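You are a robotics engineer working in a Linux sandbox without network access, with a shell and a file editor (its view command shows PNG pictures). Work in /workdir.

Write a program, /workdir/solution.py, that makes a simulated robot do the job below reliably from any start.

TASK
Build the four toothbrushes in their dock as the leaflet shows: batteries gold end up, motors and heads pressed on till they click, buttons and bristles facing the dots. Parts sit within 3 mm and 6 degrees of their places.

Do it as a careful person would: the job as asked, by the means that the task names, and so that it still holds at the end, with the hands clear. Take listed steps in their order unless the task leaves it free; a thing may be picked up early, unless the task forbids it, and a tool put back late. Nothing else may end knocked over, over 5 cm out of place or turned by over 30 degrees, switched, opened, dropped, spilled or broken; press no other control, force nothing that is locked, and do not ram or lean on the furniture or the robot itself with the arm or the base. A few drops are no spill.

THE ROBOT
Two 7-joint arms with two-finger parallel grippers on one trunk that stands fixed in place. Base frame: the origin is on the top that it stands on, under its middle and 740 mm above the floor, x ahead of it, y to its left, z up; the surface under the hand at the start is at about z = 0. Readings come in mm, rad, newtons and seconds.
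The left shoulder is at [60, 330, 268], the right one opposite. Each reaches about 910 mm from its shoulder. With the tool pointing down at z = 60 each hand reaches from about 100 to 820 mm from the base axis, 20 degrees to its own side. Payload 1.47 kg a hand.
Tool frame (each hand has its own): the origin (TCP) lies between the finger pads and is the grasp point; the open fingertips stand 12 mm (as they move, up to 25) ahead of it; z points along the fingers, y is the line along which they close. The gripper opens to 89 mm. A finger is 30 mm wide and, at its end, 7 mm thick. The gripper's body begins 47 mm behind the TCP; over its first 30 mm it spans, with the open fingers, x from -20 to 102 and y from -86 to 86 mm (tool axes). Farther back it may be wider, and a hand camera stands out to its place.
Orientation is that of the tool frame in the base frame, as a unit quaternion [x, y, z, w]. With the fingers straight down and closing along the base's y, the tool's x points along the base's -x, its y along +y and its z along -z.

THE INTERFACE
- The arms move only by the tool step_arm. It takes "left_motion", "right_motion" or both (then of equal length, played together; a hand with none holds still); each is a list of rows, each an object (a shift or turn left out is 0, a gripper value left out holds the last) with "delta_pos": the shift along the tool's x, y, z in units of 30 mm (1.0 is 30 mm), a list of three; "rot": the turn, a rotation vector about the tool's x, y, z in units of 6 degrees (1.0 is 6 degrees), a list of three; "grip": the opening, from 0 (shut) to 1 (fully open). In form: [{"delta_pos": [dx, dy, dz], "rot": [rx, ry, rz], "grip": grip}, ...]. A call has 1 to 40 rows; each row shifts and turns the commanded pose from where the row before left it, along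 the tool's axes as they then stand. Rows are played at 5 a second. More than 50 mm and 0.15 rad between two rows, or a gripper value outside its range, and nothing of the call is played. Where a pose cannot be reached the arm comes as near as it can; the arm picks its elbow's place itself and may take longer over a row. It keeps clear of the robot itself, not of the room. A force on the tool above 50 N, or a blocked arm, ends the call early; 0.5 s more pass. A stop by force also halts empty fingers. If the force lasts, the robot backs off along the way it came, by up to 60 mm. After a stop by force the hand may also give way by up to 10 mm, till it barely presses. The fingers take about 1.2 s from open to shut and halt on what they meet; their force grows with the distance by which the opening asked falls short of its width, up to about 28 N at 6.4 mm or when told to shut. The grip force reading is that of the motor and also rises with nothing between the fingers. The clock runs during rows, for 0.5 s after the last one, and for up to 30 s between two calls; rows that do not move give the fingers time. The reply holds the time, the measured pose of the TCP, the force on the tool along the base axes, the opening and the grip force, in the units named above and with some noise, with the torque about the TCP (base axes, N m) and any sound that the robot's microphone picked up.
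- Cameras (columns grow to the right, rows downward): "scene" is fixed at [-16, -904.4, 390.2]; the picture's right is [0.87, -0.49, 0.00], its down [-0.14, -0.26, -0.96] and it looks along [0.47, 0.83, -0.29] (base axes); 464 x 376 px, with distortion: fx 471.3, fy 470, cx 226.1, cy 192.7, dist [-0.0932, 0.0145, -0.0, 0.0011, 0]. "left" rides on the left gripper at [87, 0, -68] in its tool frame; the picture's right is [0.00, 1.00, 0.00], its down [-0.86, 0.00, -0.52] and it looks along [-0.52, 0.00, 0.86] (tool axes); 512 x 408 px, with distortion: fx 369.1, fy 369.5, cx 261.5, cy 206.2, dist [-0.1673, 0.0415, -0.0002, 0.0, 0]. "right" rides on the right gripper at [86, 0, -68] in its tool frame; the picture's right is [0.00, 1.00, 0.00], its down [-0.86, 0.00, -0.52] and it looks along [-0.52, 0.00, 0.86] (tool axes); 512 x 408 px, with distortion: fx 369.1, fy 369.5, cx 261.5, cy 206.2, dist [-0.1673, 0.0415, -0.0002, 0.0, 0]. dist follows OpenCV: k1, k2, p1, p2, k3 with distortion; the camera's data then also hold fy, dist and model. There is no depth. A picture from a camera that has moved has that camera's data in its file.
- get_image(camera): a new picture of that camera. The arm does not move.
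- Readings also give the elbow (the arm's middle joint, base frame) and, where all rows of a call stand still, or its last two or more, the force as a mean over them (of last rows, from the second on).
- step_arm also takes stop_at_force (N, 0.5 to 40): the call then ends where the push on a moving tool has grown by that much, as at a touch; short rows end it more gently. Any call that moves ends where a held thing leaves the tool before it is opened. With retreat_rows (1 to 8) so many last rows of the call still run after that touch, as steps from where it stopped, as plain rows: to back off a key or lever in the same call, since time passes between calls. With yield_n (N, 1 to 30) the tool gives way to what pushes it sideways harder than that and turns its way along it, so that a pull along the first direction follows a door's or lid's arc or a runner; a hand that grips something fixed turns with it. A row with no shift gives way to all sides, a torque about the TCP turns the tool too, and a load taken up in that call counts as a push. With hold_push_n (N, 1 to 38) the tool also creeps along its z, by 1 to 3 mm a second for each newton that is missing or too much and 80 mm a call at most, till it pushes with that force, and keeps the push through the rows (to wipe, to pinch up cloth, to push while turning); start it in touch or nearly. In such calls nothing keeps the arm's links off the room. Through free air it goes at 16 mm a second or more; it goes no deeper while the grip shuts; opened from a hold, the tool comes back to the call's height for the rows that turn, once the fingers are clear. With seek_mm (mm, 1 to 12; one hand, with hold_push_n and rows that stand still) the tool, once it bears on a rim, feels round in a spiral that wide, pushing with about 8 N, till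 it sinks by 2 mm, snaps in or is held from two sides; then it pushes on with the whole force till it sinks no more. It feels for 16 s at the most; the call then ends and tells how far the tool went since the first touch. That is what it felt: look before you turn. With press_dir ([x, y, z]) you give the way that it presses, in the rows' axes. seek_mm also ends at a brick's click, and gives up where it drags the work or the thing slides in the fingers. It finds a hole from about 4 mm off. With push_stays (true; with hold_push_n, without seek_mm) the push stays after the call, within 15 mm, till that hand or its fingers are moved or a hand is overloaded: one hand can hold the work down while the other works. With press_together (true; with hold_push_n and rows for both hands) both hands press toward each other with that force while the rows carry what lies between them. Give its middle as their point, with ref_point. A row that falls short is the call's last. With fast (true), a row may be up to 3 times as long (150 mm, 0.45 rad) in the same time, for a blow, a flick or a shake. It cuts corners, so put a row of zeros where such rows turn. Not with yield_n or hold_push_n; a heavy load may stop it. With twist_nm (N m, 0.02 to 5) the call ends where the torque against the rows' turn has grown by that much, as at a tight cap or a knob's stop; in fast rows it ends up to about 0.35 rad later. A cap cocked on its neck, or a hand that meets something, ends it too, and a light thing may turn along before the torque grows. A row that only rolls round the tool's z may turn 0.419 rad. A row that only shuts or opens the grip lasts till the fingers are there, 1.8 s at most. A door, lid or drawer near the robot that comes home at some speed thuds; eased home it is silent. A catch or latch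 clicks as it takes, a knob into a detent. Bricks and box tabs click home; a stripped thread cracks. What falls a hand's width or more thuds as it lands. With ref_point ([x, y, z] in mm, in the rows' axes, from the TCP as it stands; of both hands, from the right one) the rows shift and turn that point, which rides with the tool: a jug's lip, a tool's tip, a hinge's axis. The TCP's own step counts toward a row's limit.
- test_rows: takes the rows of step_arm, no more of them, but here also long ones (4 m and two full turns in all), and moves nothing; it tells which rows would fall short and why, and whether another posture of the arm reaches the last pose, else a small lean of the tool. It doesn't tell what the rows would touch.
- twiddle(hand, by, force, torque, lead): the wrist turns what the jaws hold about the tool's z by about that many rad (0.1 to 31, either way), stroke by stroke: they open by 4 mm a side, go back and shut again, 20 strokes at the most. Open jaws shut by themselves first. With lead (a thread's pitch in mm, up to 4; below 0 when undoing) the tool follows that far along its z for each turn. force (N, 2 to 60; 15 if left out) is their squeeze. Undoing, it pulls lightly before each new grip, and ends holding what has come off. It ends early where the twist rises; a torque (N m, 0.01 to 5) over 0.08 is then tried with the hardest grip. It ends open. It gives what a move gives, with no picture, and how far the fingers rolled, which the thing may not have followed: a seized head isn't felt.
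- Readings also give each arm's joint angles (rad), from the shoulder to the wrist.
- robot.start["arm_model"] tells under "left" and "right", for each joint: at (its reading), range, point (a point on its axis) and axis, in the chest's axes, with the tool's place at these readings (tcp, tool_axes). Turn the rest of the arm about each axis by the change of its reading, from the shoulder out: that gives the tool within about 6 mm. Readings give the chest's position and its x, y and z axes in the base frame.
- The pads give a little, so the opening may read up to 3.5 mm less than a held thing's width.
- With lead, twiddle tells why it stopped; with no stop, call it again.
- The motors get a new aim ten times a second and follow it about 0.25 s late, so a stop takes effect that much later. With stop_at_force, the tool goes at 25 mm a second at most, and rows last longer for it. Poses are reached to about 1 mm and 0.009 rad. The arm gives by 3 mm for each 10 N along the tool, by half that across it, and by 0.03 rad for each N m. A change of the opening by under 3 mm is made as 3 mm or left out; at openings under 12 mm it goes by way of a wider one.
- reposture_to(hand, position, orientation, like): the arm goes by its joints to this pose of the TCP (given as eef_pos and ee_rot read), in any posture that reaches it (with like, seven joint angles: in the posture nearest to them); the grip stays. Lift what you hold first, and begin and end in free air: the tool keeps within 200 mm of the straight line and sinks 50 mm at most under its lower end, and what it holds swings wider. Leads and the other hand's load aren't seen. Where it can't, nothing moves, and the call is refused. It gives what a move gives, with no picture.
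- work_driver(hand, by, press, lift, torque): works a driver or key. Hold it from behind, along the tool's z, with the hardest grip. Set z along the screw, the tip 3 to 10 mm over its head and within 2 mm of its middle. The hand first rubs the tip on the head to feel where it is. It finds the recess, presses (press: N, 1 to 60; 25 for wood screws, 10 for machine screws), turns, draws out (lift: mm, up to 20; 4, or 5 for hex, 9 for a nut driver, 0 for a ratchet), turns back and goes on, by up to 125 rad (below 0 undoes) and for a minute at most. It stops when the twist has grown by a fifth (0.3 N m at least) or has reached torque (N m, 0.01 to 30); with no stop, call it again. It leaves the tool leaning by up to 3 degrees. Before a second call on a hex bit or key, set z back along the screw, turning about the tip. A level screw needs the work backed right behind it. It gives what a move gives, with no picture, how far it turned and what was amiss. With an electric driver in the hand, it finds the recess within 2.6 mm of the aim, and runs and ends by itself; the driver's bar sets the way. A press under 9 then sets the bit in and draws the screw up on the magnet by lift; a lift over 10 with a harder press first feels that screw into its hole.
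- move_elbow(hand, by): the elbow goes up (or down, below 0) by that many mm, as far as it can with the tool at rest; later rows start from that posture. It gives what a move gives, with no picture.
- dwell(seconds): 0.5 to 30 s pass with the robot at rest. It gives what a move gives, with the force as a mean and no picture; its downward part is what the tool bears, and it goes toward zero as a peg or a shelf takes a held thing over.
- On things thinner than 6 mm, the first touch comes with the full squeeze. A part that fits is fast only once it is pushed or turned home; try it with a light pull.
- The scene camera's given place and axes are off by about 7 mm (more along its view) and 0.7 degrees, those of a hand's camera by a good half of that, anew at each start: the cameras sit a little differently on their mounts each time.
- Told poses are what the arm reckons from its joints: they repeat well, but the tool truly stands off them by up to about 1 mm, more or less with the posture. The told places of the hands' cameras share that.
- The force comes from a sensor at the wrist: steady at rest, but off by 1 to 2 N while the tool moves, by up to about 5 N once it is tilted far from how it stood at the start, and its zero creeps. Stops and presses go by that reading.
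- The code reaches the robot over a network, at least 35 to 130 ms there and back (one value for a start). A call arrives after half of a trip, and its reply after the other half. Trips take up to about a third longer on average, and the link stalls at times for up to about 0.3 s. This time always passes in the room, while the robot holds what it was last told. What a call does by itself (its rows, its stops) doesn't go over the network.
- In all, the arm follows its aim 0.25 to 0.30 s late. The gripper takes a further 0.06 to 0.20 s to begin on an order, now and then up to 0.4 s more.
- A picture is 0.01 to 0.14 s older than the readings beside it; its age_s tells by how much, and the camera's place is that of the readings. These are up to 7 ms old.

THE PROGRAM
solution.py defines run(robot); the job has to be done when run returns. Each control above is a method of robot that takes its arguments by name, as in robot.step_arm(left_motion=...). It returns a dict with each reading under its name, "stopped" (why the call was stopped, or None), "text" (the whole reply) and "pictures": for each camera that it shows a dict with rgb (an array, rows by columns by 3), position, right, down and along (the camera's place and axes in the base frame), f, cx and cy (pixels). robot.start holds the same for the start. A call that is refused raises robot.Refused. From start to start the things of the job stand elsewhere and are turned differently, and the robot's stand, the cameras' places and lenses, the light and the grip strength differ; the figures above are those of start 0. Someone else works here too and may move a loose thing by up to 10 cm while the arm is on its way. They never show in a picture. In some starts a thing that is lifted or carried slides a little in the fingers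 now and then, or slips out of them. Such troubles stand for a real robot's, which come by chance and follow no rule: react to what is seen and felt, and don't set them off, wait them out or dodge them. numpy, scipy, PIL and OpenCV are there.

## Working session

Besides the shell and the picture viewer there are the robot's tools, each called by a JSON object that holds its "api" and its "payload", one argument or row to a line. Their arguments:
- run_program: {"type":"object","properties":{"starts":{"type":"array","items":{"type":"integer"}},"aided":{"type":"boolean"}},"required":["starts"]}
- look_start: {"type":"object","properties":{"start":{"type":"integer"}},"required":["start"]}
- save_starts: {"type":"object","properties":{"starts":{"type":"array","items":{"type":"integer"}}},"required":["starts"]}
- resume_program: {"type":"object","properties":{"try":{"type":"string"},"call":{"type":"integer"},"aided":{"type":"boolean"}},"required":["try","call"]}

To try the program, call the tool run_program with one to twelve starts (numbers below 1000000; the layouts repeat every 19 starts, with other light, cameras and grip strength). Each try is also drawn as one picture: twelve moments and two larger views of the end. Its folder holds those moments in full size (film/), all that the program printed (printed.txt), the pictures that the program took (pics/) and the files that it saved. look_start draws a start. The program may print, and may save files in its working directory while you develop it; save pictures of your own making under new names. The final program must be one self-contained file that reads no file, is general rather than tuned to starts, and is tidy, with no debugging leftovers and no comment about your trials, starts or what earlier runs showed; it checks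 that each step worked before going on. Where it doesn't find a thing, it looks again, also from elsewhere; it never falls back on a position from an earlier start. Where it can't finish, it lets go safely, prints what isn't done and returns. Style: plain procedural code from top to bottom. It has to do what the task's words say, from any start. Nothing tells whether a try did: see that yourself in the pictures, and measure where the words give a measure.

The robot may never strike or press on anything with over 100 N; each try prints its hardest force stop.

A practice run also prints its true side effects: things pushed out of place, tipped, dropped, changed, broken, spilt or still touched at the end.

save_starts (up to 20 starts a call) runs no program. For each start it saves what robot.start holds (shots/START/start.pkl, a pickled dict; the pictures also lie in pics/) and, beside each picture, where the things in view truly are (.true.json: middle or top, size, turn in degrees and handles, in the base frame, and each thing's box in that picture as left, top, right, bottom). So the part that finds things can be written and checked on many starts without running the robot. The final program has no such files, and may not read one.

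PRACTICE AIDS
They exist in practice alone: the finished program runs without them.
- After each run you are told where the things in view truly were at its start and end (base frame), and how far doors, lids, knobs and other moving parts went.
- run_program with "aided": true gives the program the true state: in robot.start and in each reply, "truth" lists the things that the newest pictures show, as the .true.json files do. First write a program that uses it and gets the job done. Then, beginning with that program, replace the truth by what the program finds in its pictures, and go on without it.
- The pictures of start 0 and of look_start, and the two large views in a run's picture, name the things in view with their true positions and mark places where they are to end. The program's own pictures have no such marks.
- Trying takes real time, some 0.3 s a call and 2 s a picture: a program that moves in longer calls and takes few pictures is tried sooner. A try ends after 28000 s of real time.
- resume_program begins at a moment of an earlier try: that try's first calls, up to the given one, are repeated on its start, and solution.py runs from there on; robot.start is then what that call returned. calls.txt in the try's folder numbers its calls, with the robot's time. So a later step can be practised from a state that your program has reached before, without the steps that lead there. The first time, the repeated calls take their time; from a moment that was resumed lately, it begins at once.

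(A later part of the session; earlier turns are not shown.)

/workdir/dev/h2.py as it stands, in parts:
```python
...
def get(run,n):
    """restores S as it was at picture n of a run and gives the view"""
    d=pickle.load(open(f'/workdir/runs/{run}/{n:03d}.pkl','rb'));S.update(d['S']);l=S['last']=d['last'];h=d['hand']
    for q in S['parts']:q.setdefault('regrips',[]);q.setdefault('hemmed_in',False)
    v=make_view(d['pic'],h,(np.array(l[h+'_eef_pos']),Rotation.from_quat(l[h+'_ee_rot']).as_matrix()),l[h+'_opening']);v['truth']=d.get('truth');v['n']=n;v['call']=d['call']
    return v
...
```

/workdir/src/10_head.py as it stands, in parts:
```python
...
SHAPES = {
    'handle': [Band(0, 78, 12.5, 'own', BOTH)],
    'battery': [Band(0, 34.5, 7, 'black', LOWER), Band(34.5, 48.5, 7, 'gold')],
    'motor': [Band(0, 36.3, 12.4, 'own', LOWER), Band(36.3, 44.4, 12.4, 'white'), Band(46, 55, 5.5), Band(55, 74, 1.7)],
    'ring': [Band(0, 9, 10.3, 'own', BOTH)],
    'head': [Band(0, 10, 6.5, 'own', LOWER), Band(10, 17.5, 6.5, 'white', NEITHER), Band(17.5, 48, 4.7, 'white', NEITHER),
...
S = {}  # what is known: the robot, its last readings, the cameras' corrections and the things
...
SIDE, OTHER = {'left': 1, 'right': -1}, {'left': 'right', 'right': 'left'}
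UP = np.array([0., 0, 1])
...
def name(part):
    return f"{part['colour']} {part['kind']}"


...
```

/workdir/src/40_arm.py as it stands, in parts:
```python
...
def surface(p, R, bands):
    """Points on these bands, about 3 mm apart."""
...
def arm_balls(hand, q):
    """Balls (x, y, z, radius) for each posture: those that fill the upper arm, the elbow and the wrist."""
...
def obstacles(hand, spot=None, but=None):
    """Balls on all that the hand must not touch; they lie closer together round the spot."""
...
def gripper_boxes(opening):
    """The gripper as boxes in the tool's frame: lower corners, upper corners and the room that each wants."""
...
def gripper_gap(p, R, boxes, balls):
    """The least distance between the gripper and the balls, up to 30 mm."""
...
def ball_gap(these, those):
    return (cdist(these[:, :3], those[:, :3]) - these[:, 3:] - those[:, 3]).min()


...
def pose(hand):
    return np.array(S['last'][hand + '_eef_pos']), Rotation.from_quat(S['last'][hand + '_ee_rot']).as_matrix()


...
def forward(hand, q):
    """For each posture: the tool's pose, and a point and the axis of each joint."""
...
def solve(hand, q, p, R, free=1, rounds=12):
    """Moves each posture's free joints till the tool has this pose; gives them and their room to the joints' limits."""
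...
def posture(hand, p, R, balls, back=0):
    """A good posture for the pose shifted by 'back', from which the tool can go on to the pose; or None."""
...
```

```bash
cd /workdir && cat src/50_look.py src/60_plan.py; cat dev/build.sh; cat dev/knocks.py; cat dev/trace.py | head -150
```

```text
# ---------------------------------------------------------------- looking

def picture(hand):
    call('dwell', seconds=0.5)
    return make_view(S['robot'].get_image(camera=hand)['pictures'][hand], hand, pose(hand), opening_of(hand))


def look_from(hand, eye, target, yaw):
    """A picture with the camera at 'eye' and the target clear of the fingers, or None if the hand can't go there."""
    along = unit(target - eye)
    across = unit(np.cross(along, np.cross(about_z(yaw)[:, 1], along)))
    R = np.stack([np.cross(across, along), across, along], 1) @ about_y(21)
    p = eye - R @ EYE
    boxes = gripper_boxes(89)
    park(OTHER[hand])
    if gripper_gap(p, R, boxes, obstacles(hand)) < 22 or ground_gap(p[None], R, boxes)[0] < 60 or not travel(hand, p, R):
        return None
    set_opening(hand, 89)
    return picture(hand)


def look_round(hand, target, bearings, distance=200, tilt=33):
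    """Pictures of a point from about these sides, by this hand or, where it cannot get there, by the other."""
    hands, views = [one for one in (hand, OTHER[hand]) if not holds(one)], []
    for bearing in bearings:
        for one, farther, aside, twist in itertools.product(hands, (0, 40, 90), (0, 30, -30), (0, 50, -50)):
            eye = target + (distance + farther) * about_z(bearing + aside) @ about_y(tilt) @ UP
            view = look_from(one, eye, target, bearing + aside + twist + 180)
            if view:
                views.append(view)
                break
    return views


def survey_views(hand):
    """Pictures of this hand's half of the table, from slightly other places each time."""
    views = []
    for y, eye_x, target_x in ((80, -30, -120), (80, 20, 150), (260, 20, 150), (260, -30, -120), (440, -30, -120), (440, 20, 150)):
        station = S['board'][0] + [-32, SIDE[hand] * y, 0] + RANDOM.uniform(-25, 25, 3) * [1, 1, 0]
        yaw = SIDE[hand] * np.clip((SIDE[hand] * station[1] - 180) * 0.12, 0, 45)
        views.append(look_from(hand, station + [eye_x, 0, 400], station + [target_x, 0, 0], yaw))
    return [view for view in views if view]


def find_dock(hand, centre, span):
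    """Looks for the dock from high above, round this point."""
    for dx, dy in ((0, 0), (-70, 0), (0, 130), (0, -130), (70, 0)):
        view = look_from(hand, centre + [dx - 40, dy, 420], centre + [dx, dy, 0], 0)
        if view:
            score, dock = match_dock(view, centre + [dx, dy, 0], span, range(-36, 37, 4), [0], 3)
            if score > (0.4 if others() else 0.6):
                shift_dock(*dock)
                return view
    raise Trouble('the dock was not found')


def check_dock(hand):
    """Makes sure that the dock is where it is thought to be."""
    for _ in range(3):
        views = look_round(hand, S['dock'][0], (180,), 270, 25)
        if views and fit_dock(views):
            return
        find_dock(hand, S['dock'][0], 120)
    raise Trouble('the dock does not show clearly')


def get_bearings():
    """Finds the dock, sets both cameras right by it, and then finds everything else."""
    find_dock('right', S['dock'][0], 170)
    views = []
    for hand in ('left', 'right'):
        side = SIDE[hand]
        S['board'] = (S['dock'][0] + S['dock'][1] @ [32, 0, BOARD_TOP - DOCK_TOP], S['dock'][1])
        close = []
        for higher in (0, 40, 80):
            for x, y, yaw in ((-130, 0, 0), (0, 60, 10), (0, 110, 90), (40, 0, 180), (0, -90, 235)):
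                eye = S['dock'][0] + [x, side * y, 225 + higher]
                close.append(look_from(hand, eye, S['dock'][0], side * yaw))
            close.append(look_from(hand, S['dock'][0] + [-30, side * 60, 330], S['dock'][0] + [-60, side * 110, 0], 0))
            close = [view for view in close if view]
            if calibrate(hand, close):
                break
        else:
            raise Trouble(f'the {hand} camera does not show the dock well enough')
        wide = survey_views(hand)
        balance(hand, close + wide)
        views += close + wide
    S['board'] = (S['dock'][0] + S['dock'][1] @ [32, 0, BOARD_TOP - DOCK_TOP], S['dock'][1])
    S['leaflet'], S['cloths'] = find_leaflet(views), find_cloths(views)
    for hole, colour in enumerate(read_dots(views)):
        for kind, paint in zip(SHAPES, (colour, 'gold', colour, RING_FOR[colour], colour)):
            S['parts'].append({'kind': kind, 'colour': paint, 'hole': hole, 'state': 'lost', 'setbacks': 0,
                               'regrips': [], 'hemmed_in': False, 'clicked': False, 'done': False})
    find_parts(views, S['parts'])


def survey():
    """Looks over the whole table again for all parts that are not yet in the dock."""
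    views = survey_views('left') + survey_views('right')
    check_dock('right')
    S['cloths'] = find_cloths(views)
    find_parts(views, [part for part in S['parts'] if part['state'] != 'docked'])
    S['decoys'] = []


def nearer_hand(X):
    return 'left' if X[1] > 0 else 'right'


def find_open_end(handle, views):
    """Makes the handle's z axis run to its open end; one that lies is also looked at from low before each end."""
    if abs(handle['R'][2, 2]) < 0.5:
        ends = heading(handle['R'][:, 2]) + np.array([0, 180])
        views = views + look_round(nearer_hand(middle(handle)), middle(handle), ends, 190, 55)
    other_way = dict(handle)
    turn_over(other_way)
    if bore_shows(handle, views) < bore_shows(other_way, views):
        turn_over(handle)


def inspect(part):
    """Takes a close look at a loose part and its neighbours; searches for it if it is not where it was."""
    for look in range(5):
        if part['state'] == 'lost':
            survey()
        if part['state'] == 'lost':
            continue
        spot = middle(part)
        hand, outward = nearer_hand(spot), heading(off_post(spot))
        if np.linalg.norm(off_post(spot)) < 150:
            views = look_round(hand, spot, outward + np.array([0, 50, -50])) + look_round(hand, spot, [outward], 220, 56)
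        elif abs(part['R'][2, 2]) < 0.95:
            views = look_round(hand, spot, heading(part['R'][:, 2]) + np.array([0, 180, 90]))
        else:
            views = look_round(hand, spot, (180, 60, -60))
        found = search(part, views, spot, (30, 30)) if views else {'score': 0}
        if found['score'] > max(CLEAR - 0.02 * (look + part['setbacks']), 0.18):
            part.update(found)
            refine(part, views)
            if part['kind'] == 'handle':
                find_open_end(part, views)
            for other in others(part):
                if other['state'] == 'loose' and np.linalg.norm(middle(other) - spot) < 110:
                    found = search(other, views, middle(other), (20, 20))
                    if found['score'] > CLEAR:
                        other.update(found)
            return
        found = search(part, views, spot, (140, 140)) if views else found
        if found['score'] > CLEAR:
            part.update(found)
        else:
            part['state'] = 'lost'
            S['decoys'].append(spot)
    raise Trouble(f'the {name(part)} was not found')


# ---------------------------------------------------------------- choosing grips and places

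def grip_lines(part, direct):
    """The lines along which the pads can bear on a part: start, direction, the tool's headings, measures, cost."""
    kind, p, R = part['kind'], part['p'], part['R']
    cornered = not direct and np.linalg.norm(off_post(middle(part))) < 125  # then any hold will do to draw it out
    if abs(R[2, 2]) > 0.99:
        yaws = heading(R[:, 0]) + np.array([0, 180]) if kind == 'head' else np.arange(0, 360, 15)
        return [(p + aside * unit(off_post(p)), R[:, 2], yaws, GRIPS[kind], aside) for aside in ([0, 3] if cornered else [0])]
    yaws = heading(R[:, 2]) + np.array([0, 180])
    lines = [(p, R[:, 2], yaws, GRIPS[kind]._replace(low=0) if cornered and kind != 'head' else GRIPS[kind], 0)]
    if kind == 'head':
        on_side = abs(R[2, 1]) > abs(R[2, 0])
        if on_side or R[2, 0] > 0:  # on its side it is gripped across the bristles, on its back beside them
            lines = [(p + 4 * R[:, 0], R[:, 2], yaws, GRIPS[kind]._replace(width=14 if on_side else 12), 0)]
        lines.append((p, R[:, 2], yaws, Grip(13, 0, 17, 0, 99), 3))
    if abs(R[2, 2]) < (0.3 if kind == 'ring' else 0.12):
        length, radius = max(BODY[kind], SHAPES[kind][-1].high), SHAPES[kind][0].radius
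        by_ends = Grip(length, radius - 5, radius + (10 if kind == 'ring' else 5), 0, 99)
        lines.append((p + R[:, 2] * length / 2 - radius * UP, UP, yaws + 90, by_ends, 4))
    return lines


def pad_places(start, direction, grip, R, direct, tight):
    """Points for a tool with this orientation at which the pads bear well on the line, and what each costs."""
    axis, tip = direction @ R, fingertip(grip.width)
    offsets = grid(np.arange(-24, 24.1, 2), [0], tip - np.arange(-14, 38, 1)).reshape(-1, 3)
    foot = offsets - axis * (grip.low + grip.high) / 2
    along = np.arange(0.5, grip.high)
    X = foot[:, None] + along[:, None] * axis
    covered = (np.abs(X[..., 0]) < 15) & (X[..., 2] < tip) & (X[..., 2] > tip - 40)
    bearing = covered & (along > grip.low)
    contact = bearing.sum(1)
    under = ((grid([-15, 15], [0], [tip, tip - 40]).reshape(4, 3) - foot[:, None]) @ axis).min(1)
    off_centre = np.abs((X[..., 0] * bearing).sum(1)) / np.maximum(contact, 1)
    cost = 0.25 * np.maximum(min(20, grip.high - grip.low) - contact, 0) + 0.12 * off_centre
    ok = contact >= min(8, (grip.high - grip.low) / 2) / (1 + tight)
    if grip.button:
        cost += 2.5 * (covered & (np.abs(along - grip.button) < 4)).any(1)
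    if grip.least == 99 and grip.width > 20:
        ok &= (contact >= grip.high - grip.low - 1 - 2 * tight) & (off_centre < 11 + 2 * tight)
    if direct:
        ok &= under >= grip.least
        cost += 0.08 * np.abs(under - grip.best)
    else:
        cost += 0.03 * np.abs(X[:, len(along) // 2, 0]) + 0.03 * np.abs(X[:, len(along) // 2, 2] - tip + 10)
    return -foot[ok] @ R.T + start, cost[ok]


def lean_to_stand(in_hand):
    """How far the tool leans when the held part stands upright."""
    return np.degrees(np.arccos(np.clip(-in_hand[1][2, 2], -1, 1)))


def grasps(part, balls, direct):
    """Ways to grip a part that touch nothing else, the best first; if 'direct', only those fit for its place."""
    found, tight = [], part['hemmed_in'] and not direct
    own = surface(part['p'], part['R'], SHAPES[part['kind']])
    beside = balls[cdist(balls[:, :3], own).min(1) > 0.01]
    for start, direction, yaws, grip, extra in grip_lines(part, direct):
        pitches = np.arange(-60, 61, 15) if len(yaws) > 2 and not tight else np.arange(-60, 61, 7.5)
        for yaw, pitch in itertools.product(yaws, pitches):
            R = about_z(yaw) @ about_y(pitch) @ DOWN
            lean = lean_to_stand((None, R.T @ part['R']))
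            if direct and lean > {'head': 4, 'ring': 46}.get(part['kind'], STEEPEST):
                continue
            points, costs = pad_places(start, direction, grip, R, direct, tight)
            costs = costs + extra + (pitch / 30) ** 2 + direct * (lean / 30) ** 2 + abs(wrap(yaw)) / 400
            costs += 3 * (direct and abs(unit(EYE - 10 * UP) @ R.T @ part['R'][:, 2]) > 0.92)  # seen end on, a slide is hard to tell
            used_before = sum(axis @ R.T @ part['R'][:, 2] > 0.998 for axis in part['regrips'])
            costs += 0 if direct else 3 * used_before
            choices, shut = [], gripper_boxes(grip.width)
            for play in (min(16, 89 - grip.width), 5 if tight else 9):
                boxes = gripper_boxes(grip.width + play)
                free = np.flatnonzero(np.minimum(ground_gap(points, R, boxes), ground_gap(points, R, shut)) > 1.2 - 0.6 * tight)
                free = free[np.argsort(costs[free])]
                for i in np.r_[free[:2], free[2:300:12], free[300::12 if tight else 9999]].astype(int):
                    cost = costs[i] + (play < 10) * 0.7
                    if choices and cost > min(choices)[0]:
                        break
                    gap = gripper_gap(points[i], R, boxes, balls)
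                    if gap > 1.8 - 0.8 * tight and gripper_gap(points[i], R, shut, beside) > 0.5:
                        choices.append((cost + 0.5 * max(8 - gap, 0), i, play))
            if choices:
                cost, i, play = min(choices)
                found.append({'cost': cost, 'p': points[i], 'R': R, 'width': grip.width, 'opening': grip.width + play,
                              'in_hand': ((part['p'] - points[i]) @ R, R.T @ part['R']), 'down': -R[2]})
    return sorted(found, key=lambda grasp: grasp['cost'] + RANDOM.uniform(0, 0.8 * part['setbacks']))


def can_take(hand, grasp, balls):
    """Whether this hand can come in to a grip: from above or, beside a post, from as steeply as that allows."""
    p, R, boxes = grasp['p'], grasp['R'], gripper_boxes(grasp['opening'])
    outward = np.cross(R[:, 1], UP)
    outward *= np.sign(outward @ off_post(p))
    slants = np.radians((0, 25, 50, 75) if np.linalg.norm(off_post(p)) < 140 else [0])
    backs = [HOVER * (np.cos(slant) * UP + np.sin(slant) * outward) for slant in slants]
    gaps = [min(gripper_gap(p + share * back, R, boxes, balls) for share in (0.25, 0.5, 0.75, 1)) for back in backs]
    grasp['back'] = backs[np.minimum(gaps, 10).argmax()]
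    return max(gaps) > 0 and posture(hand, p, R, balls, grasp['back']) is not None


def levelled(up):
    """The tool's orientation, at heading 0, at which this direction of the tool's frame points up."""
    return DOWN @ Rotation.align_vectors([-UP], [up])[0].as_matrix()


def lowest_height(part, grasp):
    """How far down the held part's lower end can go in its place before the fingers meet something."""
    place, tip = PLACES[part['kind']], fingertip(grasp['width'])
    under = ((grid([-15, 15], [0], [tip]).reshape(2, 3) - grasp['in_hand'][0]) @ grasp['in_hand'][1][:, 2]).min()
    return max(place.seat, place.shoulder + (0.3 if part['kind'] == 'ring' else 2) - under)


def dock_poses(hand, part, grasp, balls):
    """Poses of the tool that hold the part in its place and can be reached, the best first."""
    foot, turned = grasp['in_hand']
    level, front = levelled(turned[:, 2]), heading(-S['dock'][1][:, 0])
    yaws = [front - heading(level @ turned[:, 0])] if part['kind'] == 'head' else front + np.arange(0, 360, 15)
    boxes, choices = gripper_boxes(grasp['width'] + 10), []
    for yaw in yaws:
        R = about_z(yaw) @ level
        p = place_of(part, lowest_height(part, grasp)) - R @ foot
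        gap = gripper_gap(p + 6 * UP, R, boxes, balls)
        if gap > 2 and ground_gap(p[None], R, boxes)[0] > 0:
            choices.append((abs(wrap(yaw)) / 60 + 0.5 * max(6 - gap, 0), p, R))
    for _, p, R in sorted(choices, key=lambda choice: choice[0]):
        if posture(hand, p, R, balls, 60 * UP) is not None:
            yield p, R


def free_spots(hand, balls):
    """Level spots on this hand's side with room all round, the best first."""
    spots = plan_grid(np.array([360, S['board'][0][1]]), (180, 480), 0, 20).reshape(-1, 3)
    spots[:, 2] = ground(spots)
    spots = spots[(spots[:, 2] < DOCK_TOP) & (spots[:, 1] * SIDE[hand] > -120) & may_hold_part(spots[None])[0]]
    room = (cdist(spots[:, :2], balls[:, :2]) - balls[:, 3])[:, balls[:, 2] < 200].min(1)
    cost = -np.minimum(room, 70) + np.linalg.norm(spots - [380, 150 * SIDE[hand], 0], axis=1) / 20
    chosen = []
    for i in np.argsort(cost):
        if len(chosen) < 6 and room[i] > 25 and all(np.linalg.norm(spots[i] - spot) > 70 for spot in chosen):
            chosen.append(spots[i])
    return chosen


def rest_poses(hand, part, grasp, balls):
    """Poses of the tool for setting the held part down in the open: standing if the grip allows it, else lying."""
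    kind, (foot, turned) = part['kind'], grasp['in_hand']
    axis, lean = turned[:, 2], lean_to_stand(grasp['in_hand'])
    if kind == 'ring':
        axis, lean = (axis, lean) if lean < 90 else (-axis, 180 - lean)
        up = turn(np.cross(-UP, axis + [1e-6, 0, 0]), np.radians(min(lean, 38))) @ -UP
    else:
        up = axis if lean < STEEPEST else unit(axis * axis[2] - UP + [1e-6, 0, 0])
    if -up[2] < np.cos(np.radians(STEEPEST)):
        return
    rise = abs(axis @ up)
    height = rise * BODY[kind] / 2 + np.sqrt(max(1 - rise ** 2, 0)) * SHAPES[kind][0].radius
    boxes = gripper_boxes(grasp['width'] + 10)
    for spot, yaw in itertools.product(free_spots(hand, balls), (0, 180, 90, -90, 45, -45, 135, -135)):
        R = about_z(yaw) @ levelled(up)
        p = spot + height * UP - R @ (foot + turned[:, 2] * BODY[kind] / 2)
        drop = max(1 - ground_gap(p[None], R, boxes)[0], 0)
        p = p + drop * UP
        body = surface(p + R @ foot, R @ turned, SHAPES[kind])[::9]
        if (drop < (12 if kind == 'ring' else 2 if rise > 0.9 else 6) and gripper_gap(p, R, boxes, balls) > 6
                and ball_gap(np.c_[body, np.zeros(len(body))], balls) > 15 and posture(hand, p, R, balls, HOVER * UP) is not None):
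            yield p, R


def ways_to_take(part, aims):
    """Hands and grips for a part, a few for each aim: True is to put it in its place, False to set it down."""
    first = nearer_hand(middle(part))
    for direct, hand in itertools.product(aims, (first, OTHER[first])):
        if np.linalg.norm(middle(part)[:2] - S['model'][hand]['point'][0][:2]) > 800:
            continue
        park(OTHER[hand])
        balls = obstacles(hand, middle(part))
        around = obstacles(hand, place_of(part, PLACES[part['kind']].rim), part)
        ways = grasps(part, balls, direct)
        if direct:
            ways = [grasp for grasp in ways if grasp['cost'] < 10.5]
        else:
            ways.sort(key=lambda grasp: lean_to_stand(grasp['in_hand']) > STEEPEST and part['kind'] != 'ring')
        good = (grasp for grasp in ways[:80] if can_take(hand, grasp, balls)
                and next((dock_poses if direct else rest_poses)(hand, part, grasp, around), None))
        for grasp in itertools.islice(good, 8):
            yield hand, grasp, direct


def suits_next_grip(part, p, R):
    """Whether the part, set down from this pose of the tool, could then be gripped for its place or so as to stand it up."""
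    foot, turned = part['grasp']['in_hand']
    rested = {**part, 'p': p + R @ foot, 'R': R @ turned, 'hemmed_in': False}
    balls = obstacles(part['hand'], middle(rested))
    return part['kind'] == 'ring' or any(can_take(part['hand'], grasp, balls) for grasp in grasps(rested, balls, tilt_of(rested) < 5)
                                         if grasp['cost'] < 8 and lean_to_stand(grasp['in_hand']) < 50)


def strokes(part, balls):
    """Strokes of a fingertip that move a part toward more room, the best first: start, shift and how far to feel downward.

    They drag the part by its top or, if it lies, push it lengthwise from behind an end."""
    spot, axis = middle(part), part['R'][:, 2]
    body = surface(part['p'], part['R'], SHAPES[part['kind']])
    top = np.r_[spot[:2], body[np.linalg.norm((body - spot)[:, :2], axis=1) < 11, 2].max()]
    higher = balls[(balls[:, 2] > top[2]) & (balls[:, 2] < 200)]

    def room(shift):
        return (cdist((body[::9] + shift)[:, :2], higher[:, :2]) - higher[:, 3]).min()

    def is_free(shift):
        path = np.linspace(0, shift, 6)[1:]
        return np.isin(ground(spot) - ground(spot + path), (0, BOARD_TOP)).all() and min(map(room, path)) > min(room(0), 2) - 1

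    shifts = [shift for length in (18, 30, 60) for shift in length * circle(16) if is_free(shift)]
    found = [(top + 6 * unit(shift) * (part['kind'] == 'ring' and abs(axis[2]) > 0.9), shift, 6)
             for shift in sorted(shifts, key=room, reverse=True)[:12]]
    for way, share in itertools.product(unit(axis * [1, 1, 0]) * [[1], [-1]], (0.4, 0.7)):
        if abs(axis[2]) < 0.3 and is_free(45 * way):
            radius = SHAPES[part['kind']][0].radius
            start = spot + (((body - spot) @ way).min() - 20) * way + share * radius * unit(off_post(spot)) - radius / 2 * UP
            found.append((start, 60 * way, 0))
    return found


def ways_to_shift(hand, part):
    """The strokes that this hand can make with shut fingers, each with a pose just over its start."""
    boxes, balls, steps = gripper_boxes(0), obstacles(hand, middle(part), part), np.linspace(0, 1, 6)[:, None]

    def can_make(way):
        path = way['p'] + np.r_[steps * way['shift'] - 5 * UP, steps * way['back']]
        return (ground_gap(path, way['R'], boxes).min() > 2 and all(gripper_gap(p, way['R'], boxes, balls) > 1 for p in path)
                and posture(hand, way['p'], way['R'], balls, way['back']) is not None)

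    for start, shift, feel in strokes(part, balls):
        ways = []
        for yaw, lean, spin in itertools.product(range(0, 360, 15), (0, 15, 30, 45, 50, 55), (0, 90, 180, 270)):
            R = about_z(heading(shift) + yaw) @ about_y(lean) @ about_z(spin) @ DOWN
            p = start + 5 * UP + R @ (np.sign(R[2].round(2)) * [15, 7, fingertip(0)])
            gap = gripper_gap(p, R, boxes, balls)
            if gap > 1 and (lean or not spin):
                ways.append({'cost': lean / 20 - min(gap, 8), 'p': p, 'R': R, 'back': -HOVER * R[:, 2], 'shift': shift, 'feel': feel})
        yield from itertools.islice(filter(can_make, sorted(ways, key=lambda way: way['cost'])), 3)
cd /workdir; cat src/*.py dev/trace.py > solution.py; python3 -m py_compile solution.py && echo built
import glob,pickle,sys,numpy as np,os
for r in sorted(sum((glob.glob('/workdir/runs/'+a) for a in sys.argv[1:]),[])):
    F=sorted(glob.glob(r+'/[0-9]*.pkl'))
    if not F:continue
    last={};ev=[];n=0
    for f in F:
        try:d=pickle.load(open(f,'rb'))
        except Exception:continue
        T=d.get('truth')
        if not T or 'S' not in d:continue
        n+=1
        parts=d['S'].get('parts',[]);aw=d['S'].get('at_work') or {}
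        for q in parts:
            if q['state']!='docked' or q['kind'] not in('handle','motor','head'):continue
            t=[t for t in T if t['name']==f"{q['colour']} brush {q['kind']}" and 'centre' in t]
            if not t:continue
            t=t[0];k=(q['kind'],q['hole']);now=(np.array(t['centre']),t['yaw'],f[-7:-4])
            if q['kind']!='handle' and q['done'] and t['centre'][2]>{'motor':135,'head':192}[q['kind']] and (k,'L') not in last:
                ev.append(f"{f[-7:-4]} LOOSE {q['colour']} {q['kind']} z {t['centre'][2]}");last[k,'L']=1
            if k in last and q['done'] and q['kind']=='handle':
                dp=np.abs(now[0]-last[k][0]).max();dy=abs((now[1]-last[k][1]+180)%360-180)
                if dp>1.5 or dy>1.5:ev.append(f"{last[k][2]}-{now[2]} {q['colour'][0]} d{dp:.0f} y{dy:.0f} ({aw.get('colour','')[:1]} {aw.get('kind')}{aw.get('hole')})")
            last[k]=now
    if n:print(os.path.basename(r),n,'; '.join(ev))


# ---- development tracing
import sys,pickle,time,traceback
_print=print
np.set_printoptions(precision=1,suppress=True,linewidth=200)
_LOG=open('log.txt','w');_N={'call':0,'pic':0,'depth':0}
def note(*a):
    print(f"[{_N['call']}|{_N['pic']}] "+' '*_N['depth']+' '.join(str(x) for x in a),file=_LOG,flush=True)
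S['note']=note
def _short(x):
    if isinstance(x,dict):return name(x) if 'kind' in x else 'view' if 'lab' in x else ('score %.2f'%x['score']+(' p%s tilt %.0f'%(x['p'],tilt_of(x)) if 'p' in x else '')) if 'score' in x else 'dict'
    if isinstance(x,(list,tuple)):return '('+','.join(_short(y) for y in x[:4])+')'
    if isinstance(x,np.ndarray):return 'R(yaw %.1f pitch %.1f)'%(wrap(heading(x[:,1])-90),np.degrees(np.arcsin(np.clip(x[2,0],-1,1)))) if x.shape==(3,3) else str(x) if x.size<8 else 'arr'
    if isinstance(x,float):return '%.2f'%x
    return str(x)
def _wrap(n,before=False,extra=None):
    f=globals()[n]
    def g(*a,**k):
        if before:note('>',n,*map(_short,a))
        _N['depth']+=1
        try:r=f(*a,**k)
        except Trouble as t:
            note('TROUBLE',n,t);raise
        finally:_N['depth']-=1
        if not before:note(n,*map(_short,a),'->',_short(r),extra(*a) if extra else '')
        return r
    globals()[n]=g
class _Robot:
    def __init__(s,r):s.r=r;s.start=r.start;s.Refused=r.Refused
    def __getattr__(s,n):
        def g(**k):
            _N['call']+=1
            try:r=getattr(s.r,n)(**k)
            except s.Refused as e:_N['call']-=1;note('REFUSED',n,str(e)[:100],*([np.round(x,2).tolist() for x in(joint_angles(k['hand']),k.get('like',0),pose(k['hand'])[0],k['position'])] if n=='reposture_to' else []));raise
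            if n=='get_image':
                _N['pic']+=1;h=k['camera'];_N['truth']=r.get('truth')
                keepS={a:b for a,b in S.items() if a not in('robot','last','note')}
                pickle.dump({'pic':r['pictures'][h],'truth':r.get('truth'),'last':{a:b for a,b in S['last'].items() if a not in('pictures','truth','arm_model')},'hand':h,'S':keepS,'call':_N['call']},open(f"{_N['pic']:03d}.pkl",'wb'))
            elif n=='test_rows':
                if 'every row' not in r['text']:note('TEST',_N.get('goal',''),r['text'].split('short:')[-1][:250].replace('the arm would meet ','').replace('posture','post.').replace(' reaches the last pose',''))
            elif r['stopped'] or 'heard' in r['text']:
                h=k.get('hand') or ('left' if 'left_motion' in k else 'right')
                note('  stop' if r['stopped'] else '  sound',r[h+'_eef_pos'],r[h+'_force'],'' if 'as was asked' in str(r['stopped']) else r['stopped'],[l for l in r['text'].split('\n') if 'heard' in l])
            if n not in('test_rows','get_image') and S.get('held'):
                h=S['held']['hand'];o=r[h+'_opening']
                if abs(o-_N.get('op',o))>0.4 and _N.get('who') is S['held']['grasp']:note('  OPENING',_N['op'],'->',o,r[h+'_grip_force'])
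                _N['op'],_N['who']=o,S['held']['grasp']
            return r
        return g
_HALF={'handle':39,'battery':25,'motor':37,'ring':4.5,'head':38}
def _true(q,p=None,R=None):
    p,R=(q['p'],q['R']) if p is None else (p,R)
    c=p+R@[2*(q['kind']=='head'),0,_HALF[q['kind']]]
    T=[t for t in _N.get('truth') or [] if 'centre' in t and q['kind'] in t['name'] and (q['kind']=='battery' or q['colour'] in t['name'])]
    if not T:return ' T?'
    t=min(T,key=lambda t:np.linalg.norm(t['centre']-c));e=t['centre']-c
    if q['kind']=='battery' and np.linalg.norm(e)>35:return ' T?'
    return ' T%s tilt %s yaw %s'%(e,t['tilt'],t['yaw'])+(' OFF' if np.linalg.norm(e)>3 else '')
def _held(q,v):
    f,t=q['grasp']['in_hand'];tp,tR=v['tool']
    return 'd %s'%(q['grasp']['seen'][0]-f)+' foot %s'%f+_true(q,tp+tR@f,tR@t)+' vs %.0f'%tilt_of({'R':tR@t})
def _inh(p,*a):
    f,t=p['grasp']['in_hand'];return 'in_hand %s axis %s'%(f,np.round(t[:,2]*57.3,1))
for _n in('install','survey','inspect','insert','set_down','click_motor','get_bearings','check_dock','recover','make_room','click_head'):_wrap(_n,True)
_wrap('button_bearing',extra=lambda q,v:_true(q))
for _n in('fit_target','fit_dock','shows','bore_shows'):_wrap(_n)
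_wrap('close_on',extra=lambda h,w:'%.1f'%opening_of(h))
_wrap('press_home',extra=lambda q:'%s %s %s'%(q['clicked'],pose(q['hand'])[0],S['last'][q['hand']+'_force']))
_wrap('calibrate',extra=lambda h,v:'%s %s %.1f'%(S['mount'][h],S['dock'][0],heading(S['dock'][1][:,0])))
_wrap('fit_held',extra=_held)
_wrap('is_seated',extra=lambda q:_true(q))
_wrap('refine',extra=lambda p,*a:'score %.2f mid %s tilt %.0f head %.0f'%(p['score'],middle(p),tilt_of(p),heading(p['R'][:,2 if tilt_of(p)%180>1 else 0]))+_true(p))
_wrap('pick',extra=lambda p,*a:p['hand']+' '+_inh(p)+' cost %.1f %s op %.1f'%(p['grasp']['cost'],_short(p['grasp']['R']),opening_of(p['hand'])))
_wrap('find_parts',extra=lambda v,P:' '.join('%s:%s'%(q['kind'][:2],'--' if q['state']=='lost' else '%d'%(100*q['score'])) for q in P))
_wrap('let_go',extra=lambda p,s:'%s tilt %.1f'%(p['p'],tilt_of(p)))
_move,_inr=move,in_reach
def _rel(p,R):return 'p%s r %.0f yaw %.0f pitch %.0f'%(p,np.linalg.norm(off_post(p)),wrap(heading(R[:,1])-90-heading(off_post(p))),np.degrees(np.arcsin(R[2,0])))
def in_reach(h,p,R):
    _N['goal']=h[0]+' '+_rel(p,R)+' q'+str(joint_angles(h));return _inr(h,p,R)
def move(h,p,R=None,*a,**k):
    r=_move(h,p,R,*a,**k)
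    if not r and np.linalg.norm(pose(h)[0]-p)>2.4:note('  SHORT',h[0],_rel(p,pose(h)[1]),'by',pose(h)[0]-p,joint_angles(h),S['last']['text'][:90].replace('\n',' '))
    return r
_run=run
def run(robot):
    t0=time.time();c0=time.process_time()
    try:_run(_Robot(robot))
    except Exception:
        note('CRASH',traceback.format_exc());print('CRASH',traceback.format_exc()[-300:])
    note('END real %.0f cpu %.0f sim %.0f'%(time.time()-t0,time.process_time()-c0,S['last']['t']))
```

```bash
cd /workdir && grep -l "pop" runs/*/log.txt 2>/dev/null | head -30; grep -ho "heard: [a-z ,]*" runs/*/log.txt | sort | uniq -c; ls runs | tail -30; nproc
```

```text
runs/040_start123/log.txt
      1 heard: pop
    271 heard: snap
     85 heard: thud
      5 heard: thud, thud
045_start227
045_start228
045_start229
045_start230
046_start18
047_start18
048_start225
048_start226
048_start227
049_start225
049_start226
049_start227
050_start225
050_start226
050_start227
051_start241
051_start242
051_start243
051_start244
051_start245
051_start246
053_start246
054_start246
055_start246
056_start246
057_start246
058_start246
059_start246
060_start246
061_start246
2
```

```bash
cd /workdir && ls runs/051_start246 | head; head -5 runs/051_start246/calls.txt; grep -l "pop" runs/*/calls.txt runs/*/printed.txt 2>/dev/null | head; grep -n -B12 -A12 "pop" runs/040_start123/log.txt | cut -c1-220; cat runs/05[3-9]_start246/printed.txt runs/06*_start246/printed.txt | grep -i -n "heard" | head -20
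```

```text
calls.txt
film
film.png
pics
printed.txt
solution.py
1 1.7 s reposture_to
2 3.2 s reposture_to
3 4.7 s reposture_to
4 6.2 s reposture_to
5 7.2 s dwell
466-[1517|237]   fit_dock (view) -> True 
467-[1517|237]   seated green ring [ 0.3  0.  -3.9] 0.36 0.0
468-[1517|237]  is_seated green ring -> False  T[ 211.5   37.5 -138.5] tilt 90 yaw 65.0 OFF
469-[1517|237]  > survey
470-[1559|249]   > check_dock right
471-[1563|250]    fit_dock (view) -> True 
472-[1563|250]   find_parts (view,view,view,view) (blue head,green ring,pink head,purple ring) -> None he:38 ri:56 he:28 ri:61 he:34 ba:28 mo:57 ri:53 he:36
473-[1563|250] > install green ring
474-[1563|250]  > inspect green ring
475-[1584|253]   refine green ring (view,view,view) -> None score 0.68 mid [541.8  36.7   9. ] tilt 90 head 65 T[0.2 0.3 1. ] tilt 90 yaw 65.0
476-[1596|254]   refine green ring (view) 1 -> None score 0.68 mid [541.9  36.8   9. ] tilt 89 head 66 T[0.1 0.2 1. ] tilt 90 yaw 65.0
477-[1596|254]   shows green ring (view) -> 0.54 
478:[1599|254]      sound [530.4, 42.3, 28.8] [-0.1, 1.1, 0.4] None ['heard: pop']
479-[1599|254]   close_on left 9 -> True 8.7
480-[1600|254]  pick green ring -> False left in_hand [-7.9  4.5 22.3] axis [  0.4 -57.3  -0.3] cost 8.3 R(yaw 155.6 pitch 52.5) op 8.7
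481-[1600|254]  > set_down green ring
482-[1602|255]   fit_held green ring view -> None d [0.  0.3 0. ] foot [-7.9  4.5 22.3] T[-0.2 -0.5  0.4] tilt 90 yaw -163.0 vs 90
483-[1603|255]   REFUSED reposture_to it found no way there; nothing moved [0.28, 0.12, 0.48, 2.48, 0.74, -0.45, -0.52] [0.24, -0.12, 0.21, 2.53, 0.76, 0.27, 1.15] [529.2, 40.3, 205.9] [495.13, 128.68, 173.43]
484-[1611|255]     SHORT l p[516.  103.9 178.5] r 509 yaw -111 pitch 7 by [-0.7  2.4 -2.5] [ 0.1 -0.   0.4  2.5  0.8  0.   0.6] t: 2467.1 left_eef_pos: [515.3, 106.3, 176.0] left_ee_rot: [0.877, 0.366, 0.178, 0.258] le
485-[1622|255]   let_go green ring loose -> None [402.3 152.4  21.4] tilt 51.7
486-[1622|255]  > inspect green ring
487-[1639|258]   refine green ring (view,view,view) -> None score 0.66 mid [402.3 141.5  21.7] tilt 92 head -87 T[0.7 0.5 0.3] tilt 90 yaw 3.0
488-[1649|259]   refine green ring (view) 1 -> None score 0.66 mid [402.7 141.9  21.5] tilt 88 head -87 T[0.3 0.1 0.5] tilt 90 yaw 3.0
489-[1649|259]   shows green ring (view) -> 0.52 
490-[1656|259]   close_on left 20.60 -> True 19.5
7:18 [281.9, -67.0, 225.4] [0.0, -1.5, 18.3] ['heard: snap']
14:press 1754.7 [283.4, -69.3, 151.2] [-0.9, -2.3, 18.4] [-0.21, 0.14, 0.0] 24.4 None ['heard: snap']
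```

```bash
cd /workdir && for r in runs/05[3-9]_start246 runs/06*_start246; do echo == $r; head -c 900 $r/printed.txt; done; cat dev/latch3.py | head -60
```

```text
== runs/053_start246
before [('orange brush han', [279.0, -10.0, 59.0], 97.0), ('teal brush handl', [280.0, -69.0, 59.0], 101.0), ('red name ring', [280.0, -69.0, 150.0], 89.0), ('orange brush mot', [279.0, -10.0, 135.0], -88.0), ('orange brush hea', [277.0, -10.0, 192.0], -90.0), ('teal brush motor', [280.0, -69.0, 136.0], -93.0), ('teal brush head', [277.0, -69.0, 193.0], -90.0)]
True
True 12.0
turned [('orange brush han', [279.0, -10.0, 59.0], 97.0), ('teal brush handl', [280.0, -69.0, 59.0], 101.0), ('red name ring', [279.0, -68.0, 150.0], 101.0), ('orange brush mot', [279.0, -10.0, 135.0], -88.0), ('orange brush hea', [277.0, -10.0, 192.0], -90.0), ('teal brush motor', [280.0, -68.0, 136.0], -81.0), ('teal brush head', [277.0, -69.0, 193.0], -78.0)]
back [('orange brush han', [279.0, -10.0, 59.0], 97.0), ('teal brush handl', [280.0, -69.0, 59.0], 101.0), ('orange brush mot', [279.0, -10.0, 135.0], -88.0== runs/054_start246
start 1753.0 [281.4, -71.4, 153.1] [0.2, 0.8, 0.7] [-0.11, 0.07, 0.01] 24.4 None []
press 1754.7 [283.4, -69.3, 151.2] [-0.9, -2.3, 18.4] [-0.21, 0.14, 0.0] 24.4 None ['heard: snap']
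t: 1754.7
left_eef_pos: [369.4, 639.1, 379.3]
left_ee_rot: [-0.707, 0.707, -0.001, 0.001]
left_force: [0.3, -1.0, 0.3]
left_mean force: [0.31, -1.01, 0.23]
left_wrist_torque: [0.11, 0.03, -0.02]
left_opening: 88.8
left_grip_force: 0.0
left_joint angles: [-0.731, -0.127, -0.049, 1.747, -0.003, 1.52, -2.351]
left_elbow: [69.0, 342.0, 565.0]
right_eef_pos: [283.4, -69.3, 151.2]
right_ee_rot: [0.082, 0.997, 0.003, 0.006]
right_force: [-0.9, -2.3, 18.4]
right_mean force: [-0.89, -1.7, 14.83]
right_wrist_torque: [-0.21, 0.14, 0.0]
right_opening: 24.4
right_grip_force: 25.6
right_joint angles: [0.833
open 1756.8 [283.2, -69.5, 151.6] [0.1, 0.1, 0.6] [-0.03, 0.04, 0.0] 34.8 None []
opened [('brush handl', [280.0, -7== runs/055_start246
Setback: there is no way to grip the green ring
== runs/056_start246
[369.6, -640.1, 380.1] [0.707, 0.708, 0.001, 0.001] [-0.738, -0.122, -0.045, 1.74, -0.003, 1.524, -2.354] [0.1, 0.4, 0.3] 36.4 None []
== runs/057_start246
[114.9, -137.7, 205.2] [-0.527, 0.687, -0.303, -0.398] [2.635, 0.201, -1.374, 2.236, 0.068, 1.915, 2.972] [-0.2, 0.3, 0.6] 36.4 None []
== runs/058_start246
[99.4, -193.7, 39.0] [-0.528, 0.686, -0.306, -0.396] [2.436, 0.661, -1.044, 2.498, 0.415, 1.475, 2.672] [0.2, 0.1, 0.2] 20.8 None []
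== runs/059_start246
[400.7, -153.7, 205.6] [-0.669, 0.669, -0.229, -0.229] [0.73, 0.079, 0.031, 2.058, -0.463, 1.504, 2.485] [0.4, 0.1, 0.6] 20.8 None []
== runs/060_start246
[116.0, -136.5, 204.9] [-0.527, 0.685, -0.305, -0.399] [2.721, 0.632, -1.55, 2.215, 0.218, 1.976, 2.611] [-0.3, 0.1, 0.1] 20.8 None []
== runs/061_start246
True

import base64
_W={'z':None}
_call=call
def call(control,**k):
    before={h:joint_angles(h) for h in SIDE}
    r=_call(control,**k)
    if control!='dwell' and S.get('watch'):
        h=k.get('hand') or ('left' if 'left_motion' in k else 'right')
        g=S['robot'].r.get_image(camera='scene')
        T={t['name']:(t['centre'],t['yaw'],t['tilt']) for t in g.get('truth',[]) if 'centre' in t and 'teal brush' in t['name'] and 'head' not in t['name']}
        note('CALL',control,h,r[h+'_eef_pos'],np.round(joint_angles(h),3).tolist(),'F',r[h+'_force'],list(T.values()))
    return r
def _run(robot):
    S.update(pickle.loads(base64.b64decode(STATE)));S.update(robot=robot,last=robot.start,note=note)
    for q in S['parts']:
        if q['kind'] in('handle','battery','motor') or (q['kind']=='ring' and q['hole']==0):
            q.update(state='docked',done=True,clicked=True,hand='right',p=place_of(q,PLACES[q['kind']].seat),R=about_z(180))
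    S['watch']=True
    part=[q for q in S['parts'] if name(q)=='green ring'][0]
    for _ in range(3):
        S['at_work']=part
        if attempt(lambda:(inspect(part),pick(part),set_down(part))):break
        part['setbacks']+=1
        if part['state']=='lost':break
```

```bash
cd /workdir && export OMP_NUM_THREADS=1 OPENBLAS_NUM_THREADS=1 && cat dev/h2.py && cat > dev/t_pop.py <<'E'
exec(open('/workdir/dev/h2.py').read())
d=get('040_start123',254)
hand='left'
q=np.array(d['last']['left_joint angles']);print(q,d['last']['left_eef_pos'])
S['last']=d['last']
p,R=pose(hand)
balls=obstacles(hand)
for dz in (0,10,25,40,50):
    (q2,),room=solve(hand,q[None],p-dz*UP,R)
    ua,el,wr=[b[0] for b in arm_balls(hand,q2[None])]
    things=balls[balls[:,3]==0]
    print(dz,q2.round(2),'elbow %.1f wrist %.1f'%(ball_gap(el,things),ball_gap(wr,things)),[round(ball_gap(wr[i:i+1],things)) for i in range(len(wr))],'grip',gripper_gap(p-dz*UP,R,gripper_boxes(25),things[things[:,2]>60]))
print(wr)
g=posture(hand,p-50*UP,R,balls,50*UP);print('planned',g)
(q2,),room=solve(hand,g[None],p-50*UP,R)
ua,el,wr=[b[0] for b in arm_balls(hand,q2[None])]
print(q2.round(2),[round(ball_gap(wr[i:i+1],things)) for i in range(len(wr))])
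for t in d['truth']:
    if 'centre' in t:print(t['name'],t['centre'])
print([(name(x),x['p'].round()) for x in S['parts'] if x['state']=='docked'])
E
python3 dev/t_pop.py
```

```text
exec(open('/workdir/dev/h1.py').read())
def get(run,n):
    """restores S as it was at picture n of a run and gives the view"""
    d=pickle.load(open(f'/workdir/runs/{run}/{n:03d}.pkl','rb'));S.update(d['S']);l=S['last']=d['last'];h=d['hand']
    for q in S['parts']:q.setdefault('regrips',[]);q.setdefault('hemmed_in',False)
    v=make_view(d['pic'],h,(np.array(l[h+'_eef_pos']),Rotation.from_quat(l[h+'_ee_rot']).as_matrix()),l[h+'_opening']);v['truth']=d.get('truth');v['n']=n;v['call']=d['call']
    return v
def heldpose(v):
    q=S['held'];f,t=q['grasp']['in_hand'];return {**q,'p':v['tool'][0]+v['tool'][1]@f,'R':v['tool'][1]@t}
def gam(im,g=0.7):return (255*(im/255.)**g).astype(np.uint8)Traceback (most recent call last):
  File "/workdir/dev/t_pop.py", line 4, in <module>
    q=np.array(d['last']['left_joint angles']);print(q,d['last']['left_eef_pos'])
               ~^^^^^^^^
KeyError: 'last'
```

```bash
cd /workdir && export OMP_NUM_THREADS=1 OPENBLAS_NUM_THREADS=1 && sed -i "s/d\['last'\]/S['last']/g" dev/t_pop.py && python3 dev/t_pop.py
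```

```text
[ 0.21  0.58  0.5   2.47  0.43 -0.85 -0.39] [529.7, 42.0, 78.6]
0 [ 0.21  0.58  0.5   2.46  0.43 -0.85 -0.39] elbow 150.9 wrist 12.3 [109, 105, 75, 44, 12, 35, 33, 42, 55] grip 24.711160904393623
10 [ 0.22  0.62  0.49  2.45  0.42 -0.88 -0.39] elbow 141.8 wrist 9.7 [100, 99, 71, 43, 10, 32, 29, 36, 49] grip 26.50062338606507
25 [ 0.22  0.68  0.48  2.44  0.4  -0.92 -0.39] elbow 128.4 wrist 5.7 [88, 91, 64, 43, 6, 29, 23, 28, 40] grip 27.20432736564028
40 [ 0.23  0.73  0.47  2.42  0.38 -0.95 -0.39] elbow 115.4 wrist 5.1 [77, 84, 59, 43, 5, 27, 18, 24, 33] grip 27.592744748516292
50 [ 0.23  0.77  0.46  2.4   0.36 -0.97 -0.39] elbow 107.1 wrist 5.4 [69, 81, 57, 40, 5, 26, 15, 20, 30] grip 27.267461006864075
[[319.56 151.44 241.7   46.  ]
 [323.21 181.97 205.93  46.  ]
 [316.83 172.82 156.94  46.  ]
 [309.54 158.99 109.45  46.  ]
 [301.32 116.87 122.97  46.  ]
 [403.88 100.75 135.1   46.  ]
 [378.71 112.5  156.4   46.  ]
 [353.55 124.25 177.7   46.  ]
 [335.57 132.64 192.92  46.  ]]
planned [ 0.65  0.51 -0.01  2.49  0.23 -0.79 -0.04]
[ 0.64  0.7   0.    2.43  0.2  -0.9  -0.01] [68, 84, 71, 50, 28, 26, 15, 20, 30]
blue brush handle [330.0, 61.0, 59.0]
toothbrush battery [336.0, 30.0, 73.0]
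yellow name ring [329.0, 60.0, 149.0]
pink brush handle [330.0, 0.0, 59.0]
toothbrush battery [330.0, 60.0, 87.0]
green name ring [542.0, 37.0, 10.0]
orange brush handle [330.0, -60.0, 59.0]
toothbrush battery [330.0, -60.0, 87.0]
purple name ring [227.0, -201.0, 17.0]
teal brush handle [329.0, -121.0, 59.0]
toothbrush battery [330.0, 1.0, 87.0]
red name ring [291.0, -461.0, 5.0]
blue brush motor [330.0, 61.0, 135.0]
blue brush head [360.0, -344.0, 50.0]
pink brush motor [330.0, 0.0, 135.0]
pink brush head [360.0, -220.0, 50.0]
[('blue handle', array([330.,  60.,  20.])), ('gold battery', array([330.,  60.,  62.])), ('blue motor', array([330.,  60.,  98.])), ('yellow ring', array([330.,  60., 144.])), ('pink handle', array([330.,  -1.,  20.])), ('gold battery', array([330.,  -0.,  62.])), ('pink motor', array([330.,  -1.,  98.])), ('orange handle', array([330., -60.,  20.])), ('gold battery', array([330., -60.,  62.])), ('orange motor', array([330., -61.,  98.])), ('teal handle', array([ 330., -121.,   20.]))]
```

```bash
cd /workdir && export OMP_NUM_THREADS=1 OPENBLAS_NUM_THREADS=1 && cat >> dev/t_pop.py <<'E'
print('-----')
mot=[x for x in S['parts'] if name(x)=='blue motor'][0]
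pts=surface(mot['p'],mot['R'],SHAPES['motor'])
for dz in (0,25,50):
    (q2,),room=solve(hand,q[None],p-dz*UP,R)
    _,_,J,A=forward(hand,q2[None]);J=J[0];A=A[0]*SIDE[hand]
    F=np.stack([A[4],A[5],np.cross(A[4],A[5])],1)
    L=(pts-J[4])@F
    i=np.argsort(np.linalg.norm(L,axis=1))[:3]
    print(dz,'local(back,side,third)',L[i].round(),'world',pts[i].round(), 'j7',((J[6]-J[4])@F).round(),(A[6]@F).round(2))
    tip=np.array([330,60,172.]);print('  tip',((tip-J[4])@F).round(), 'tool', ((tip-(p-dz*UP))@R).round())
print(S['leaflet'])
E
python3 dev/t_pop.py | sed -n '/-----/,$p'; ls runs/040_start123/film; grep -n "^159[6-9] \|^160[0-2] " runs/040_start123/calls.txt
```

```text
-----
0 local(back,side,third) [[-42. -30. -29.]
 [-42. -28. -31.]
 [-43. -32. -27.]] world [[323.  71. 142.]
 [326.  72. 142.]
 [321.  69. 142.]] j7 [  -6.   -0. -123.] [ 0.66 -0.    0.75]
  tip [-17. -48. -39.] tool [ -40.   68. -206.]
25 local(back,side,third) [[-17. -38. -31.]
 [-16. -36. -33.]
 [-19. -37. -31.]] world [[323.  71. 142.]
 [326.  72. 142.]
 [323.  71. 140.]] j7 [   1.   -0. -123.] [ 0.61 -0.    0.79]
  tip [  9. -55. -39.] tool [ -21.   68. -222.]
50 local(back,side,third) [[ -9. -39. -31.]
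 [-12. -39. -31.]
 [ -9. -38. -33.]] world [[323.  71. 123.]
 [323.  71. 120.]
 [326.  72. 123.]] j7 [   8.   -0. -123.] [ 0.57 -0.    0.82]
  tip [ 35. -63. -36.] tool [  -1.   68. -237.]
(array([558.35, -45.56,   0.  ]), array([[ 1.  , -0.03,  0.  ],
       [ 0.03,  1.  ,  0.  ],
       [ 0.  ,  0.  ,  1.  ]]))
00_0s.png
01_74s.png
02_191s.png
03_299s.png
04_580s.png
05_897s.png
06_1226s.png
07_1711s.png
08_2331s.png
09_2722s.png
10_3179s.png
11_3648s.png
1596:1596 2449.7 s get_image
1597:1597 2451.4 s step_arm
1598:1598 2453.9 s step_arm
1599:1599 2455.4 s step_arm
1600:1600 2457.8 s step_arm
1601:1601 2459.0 s dwell
1602:1602 2459.1 s get_image
```

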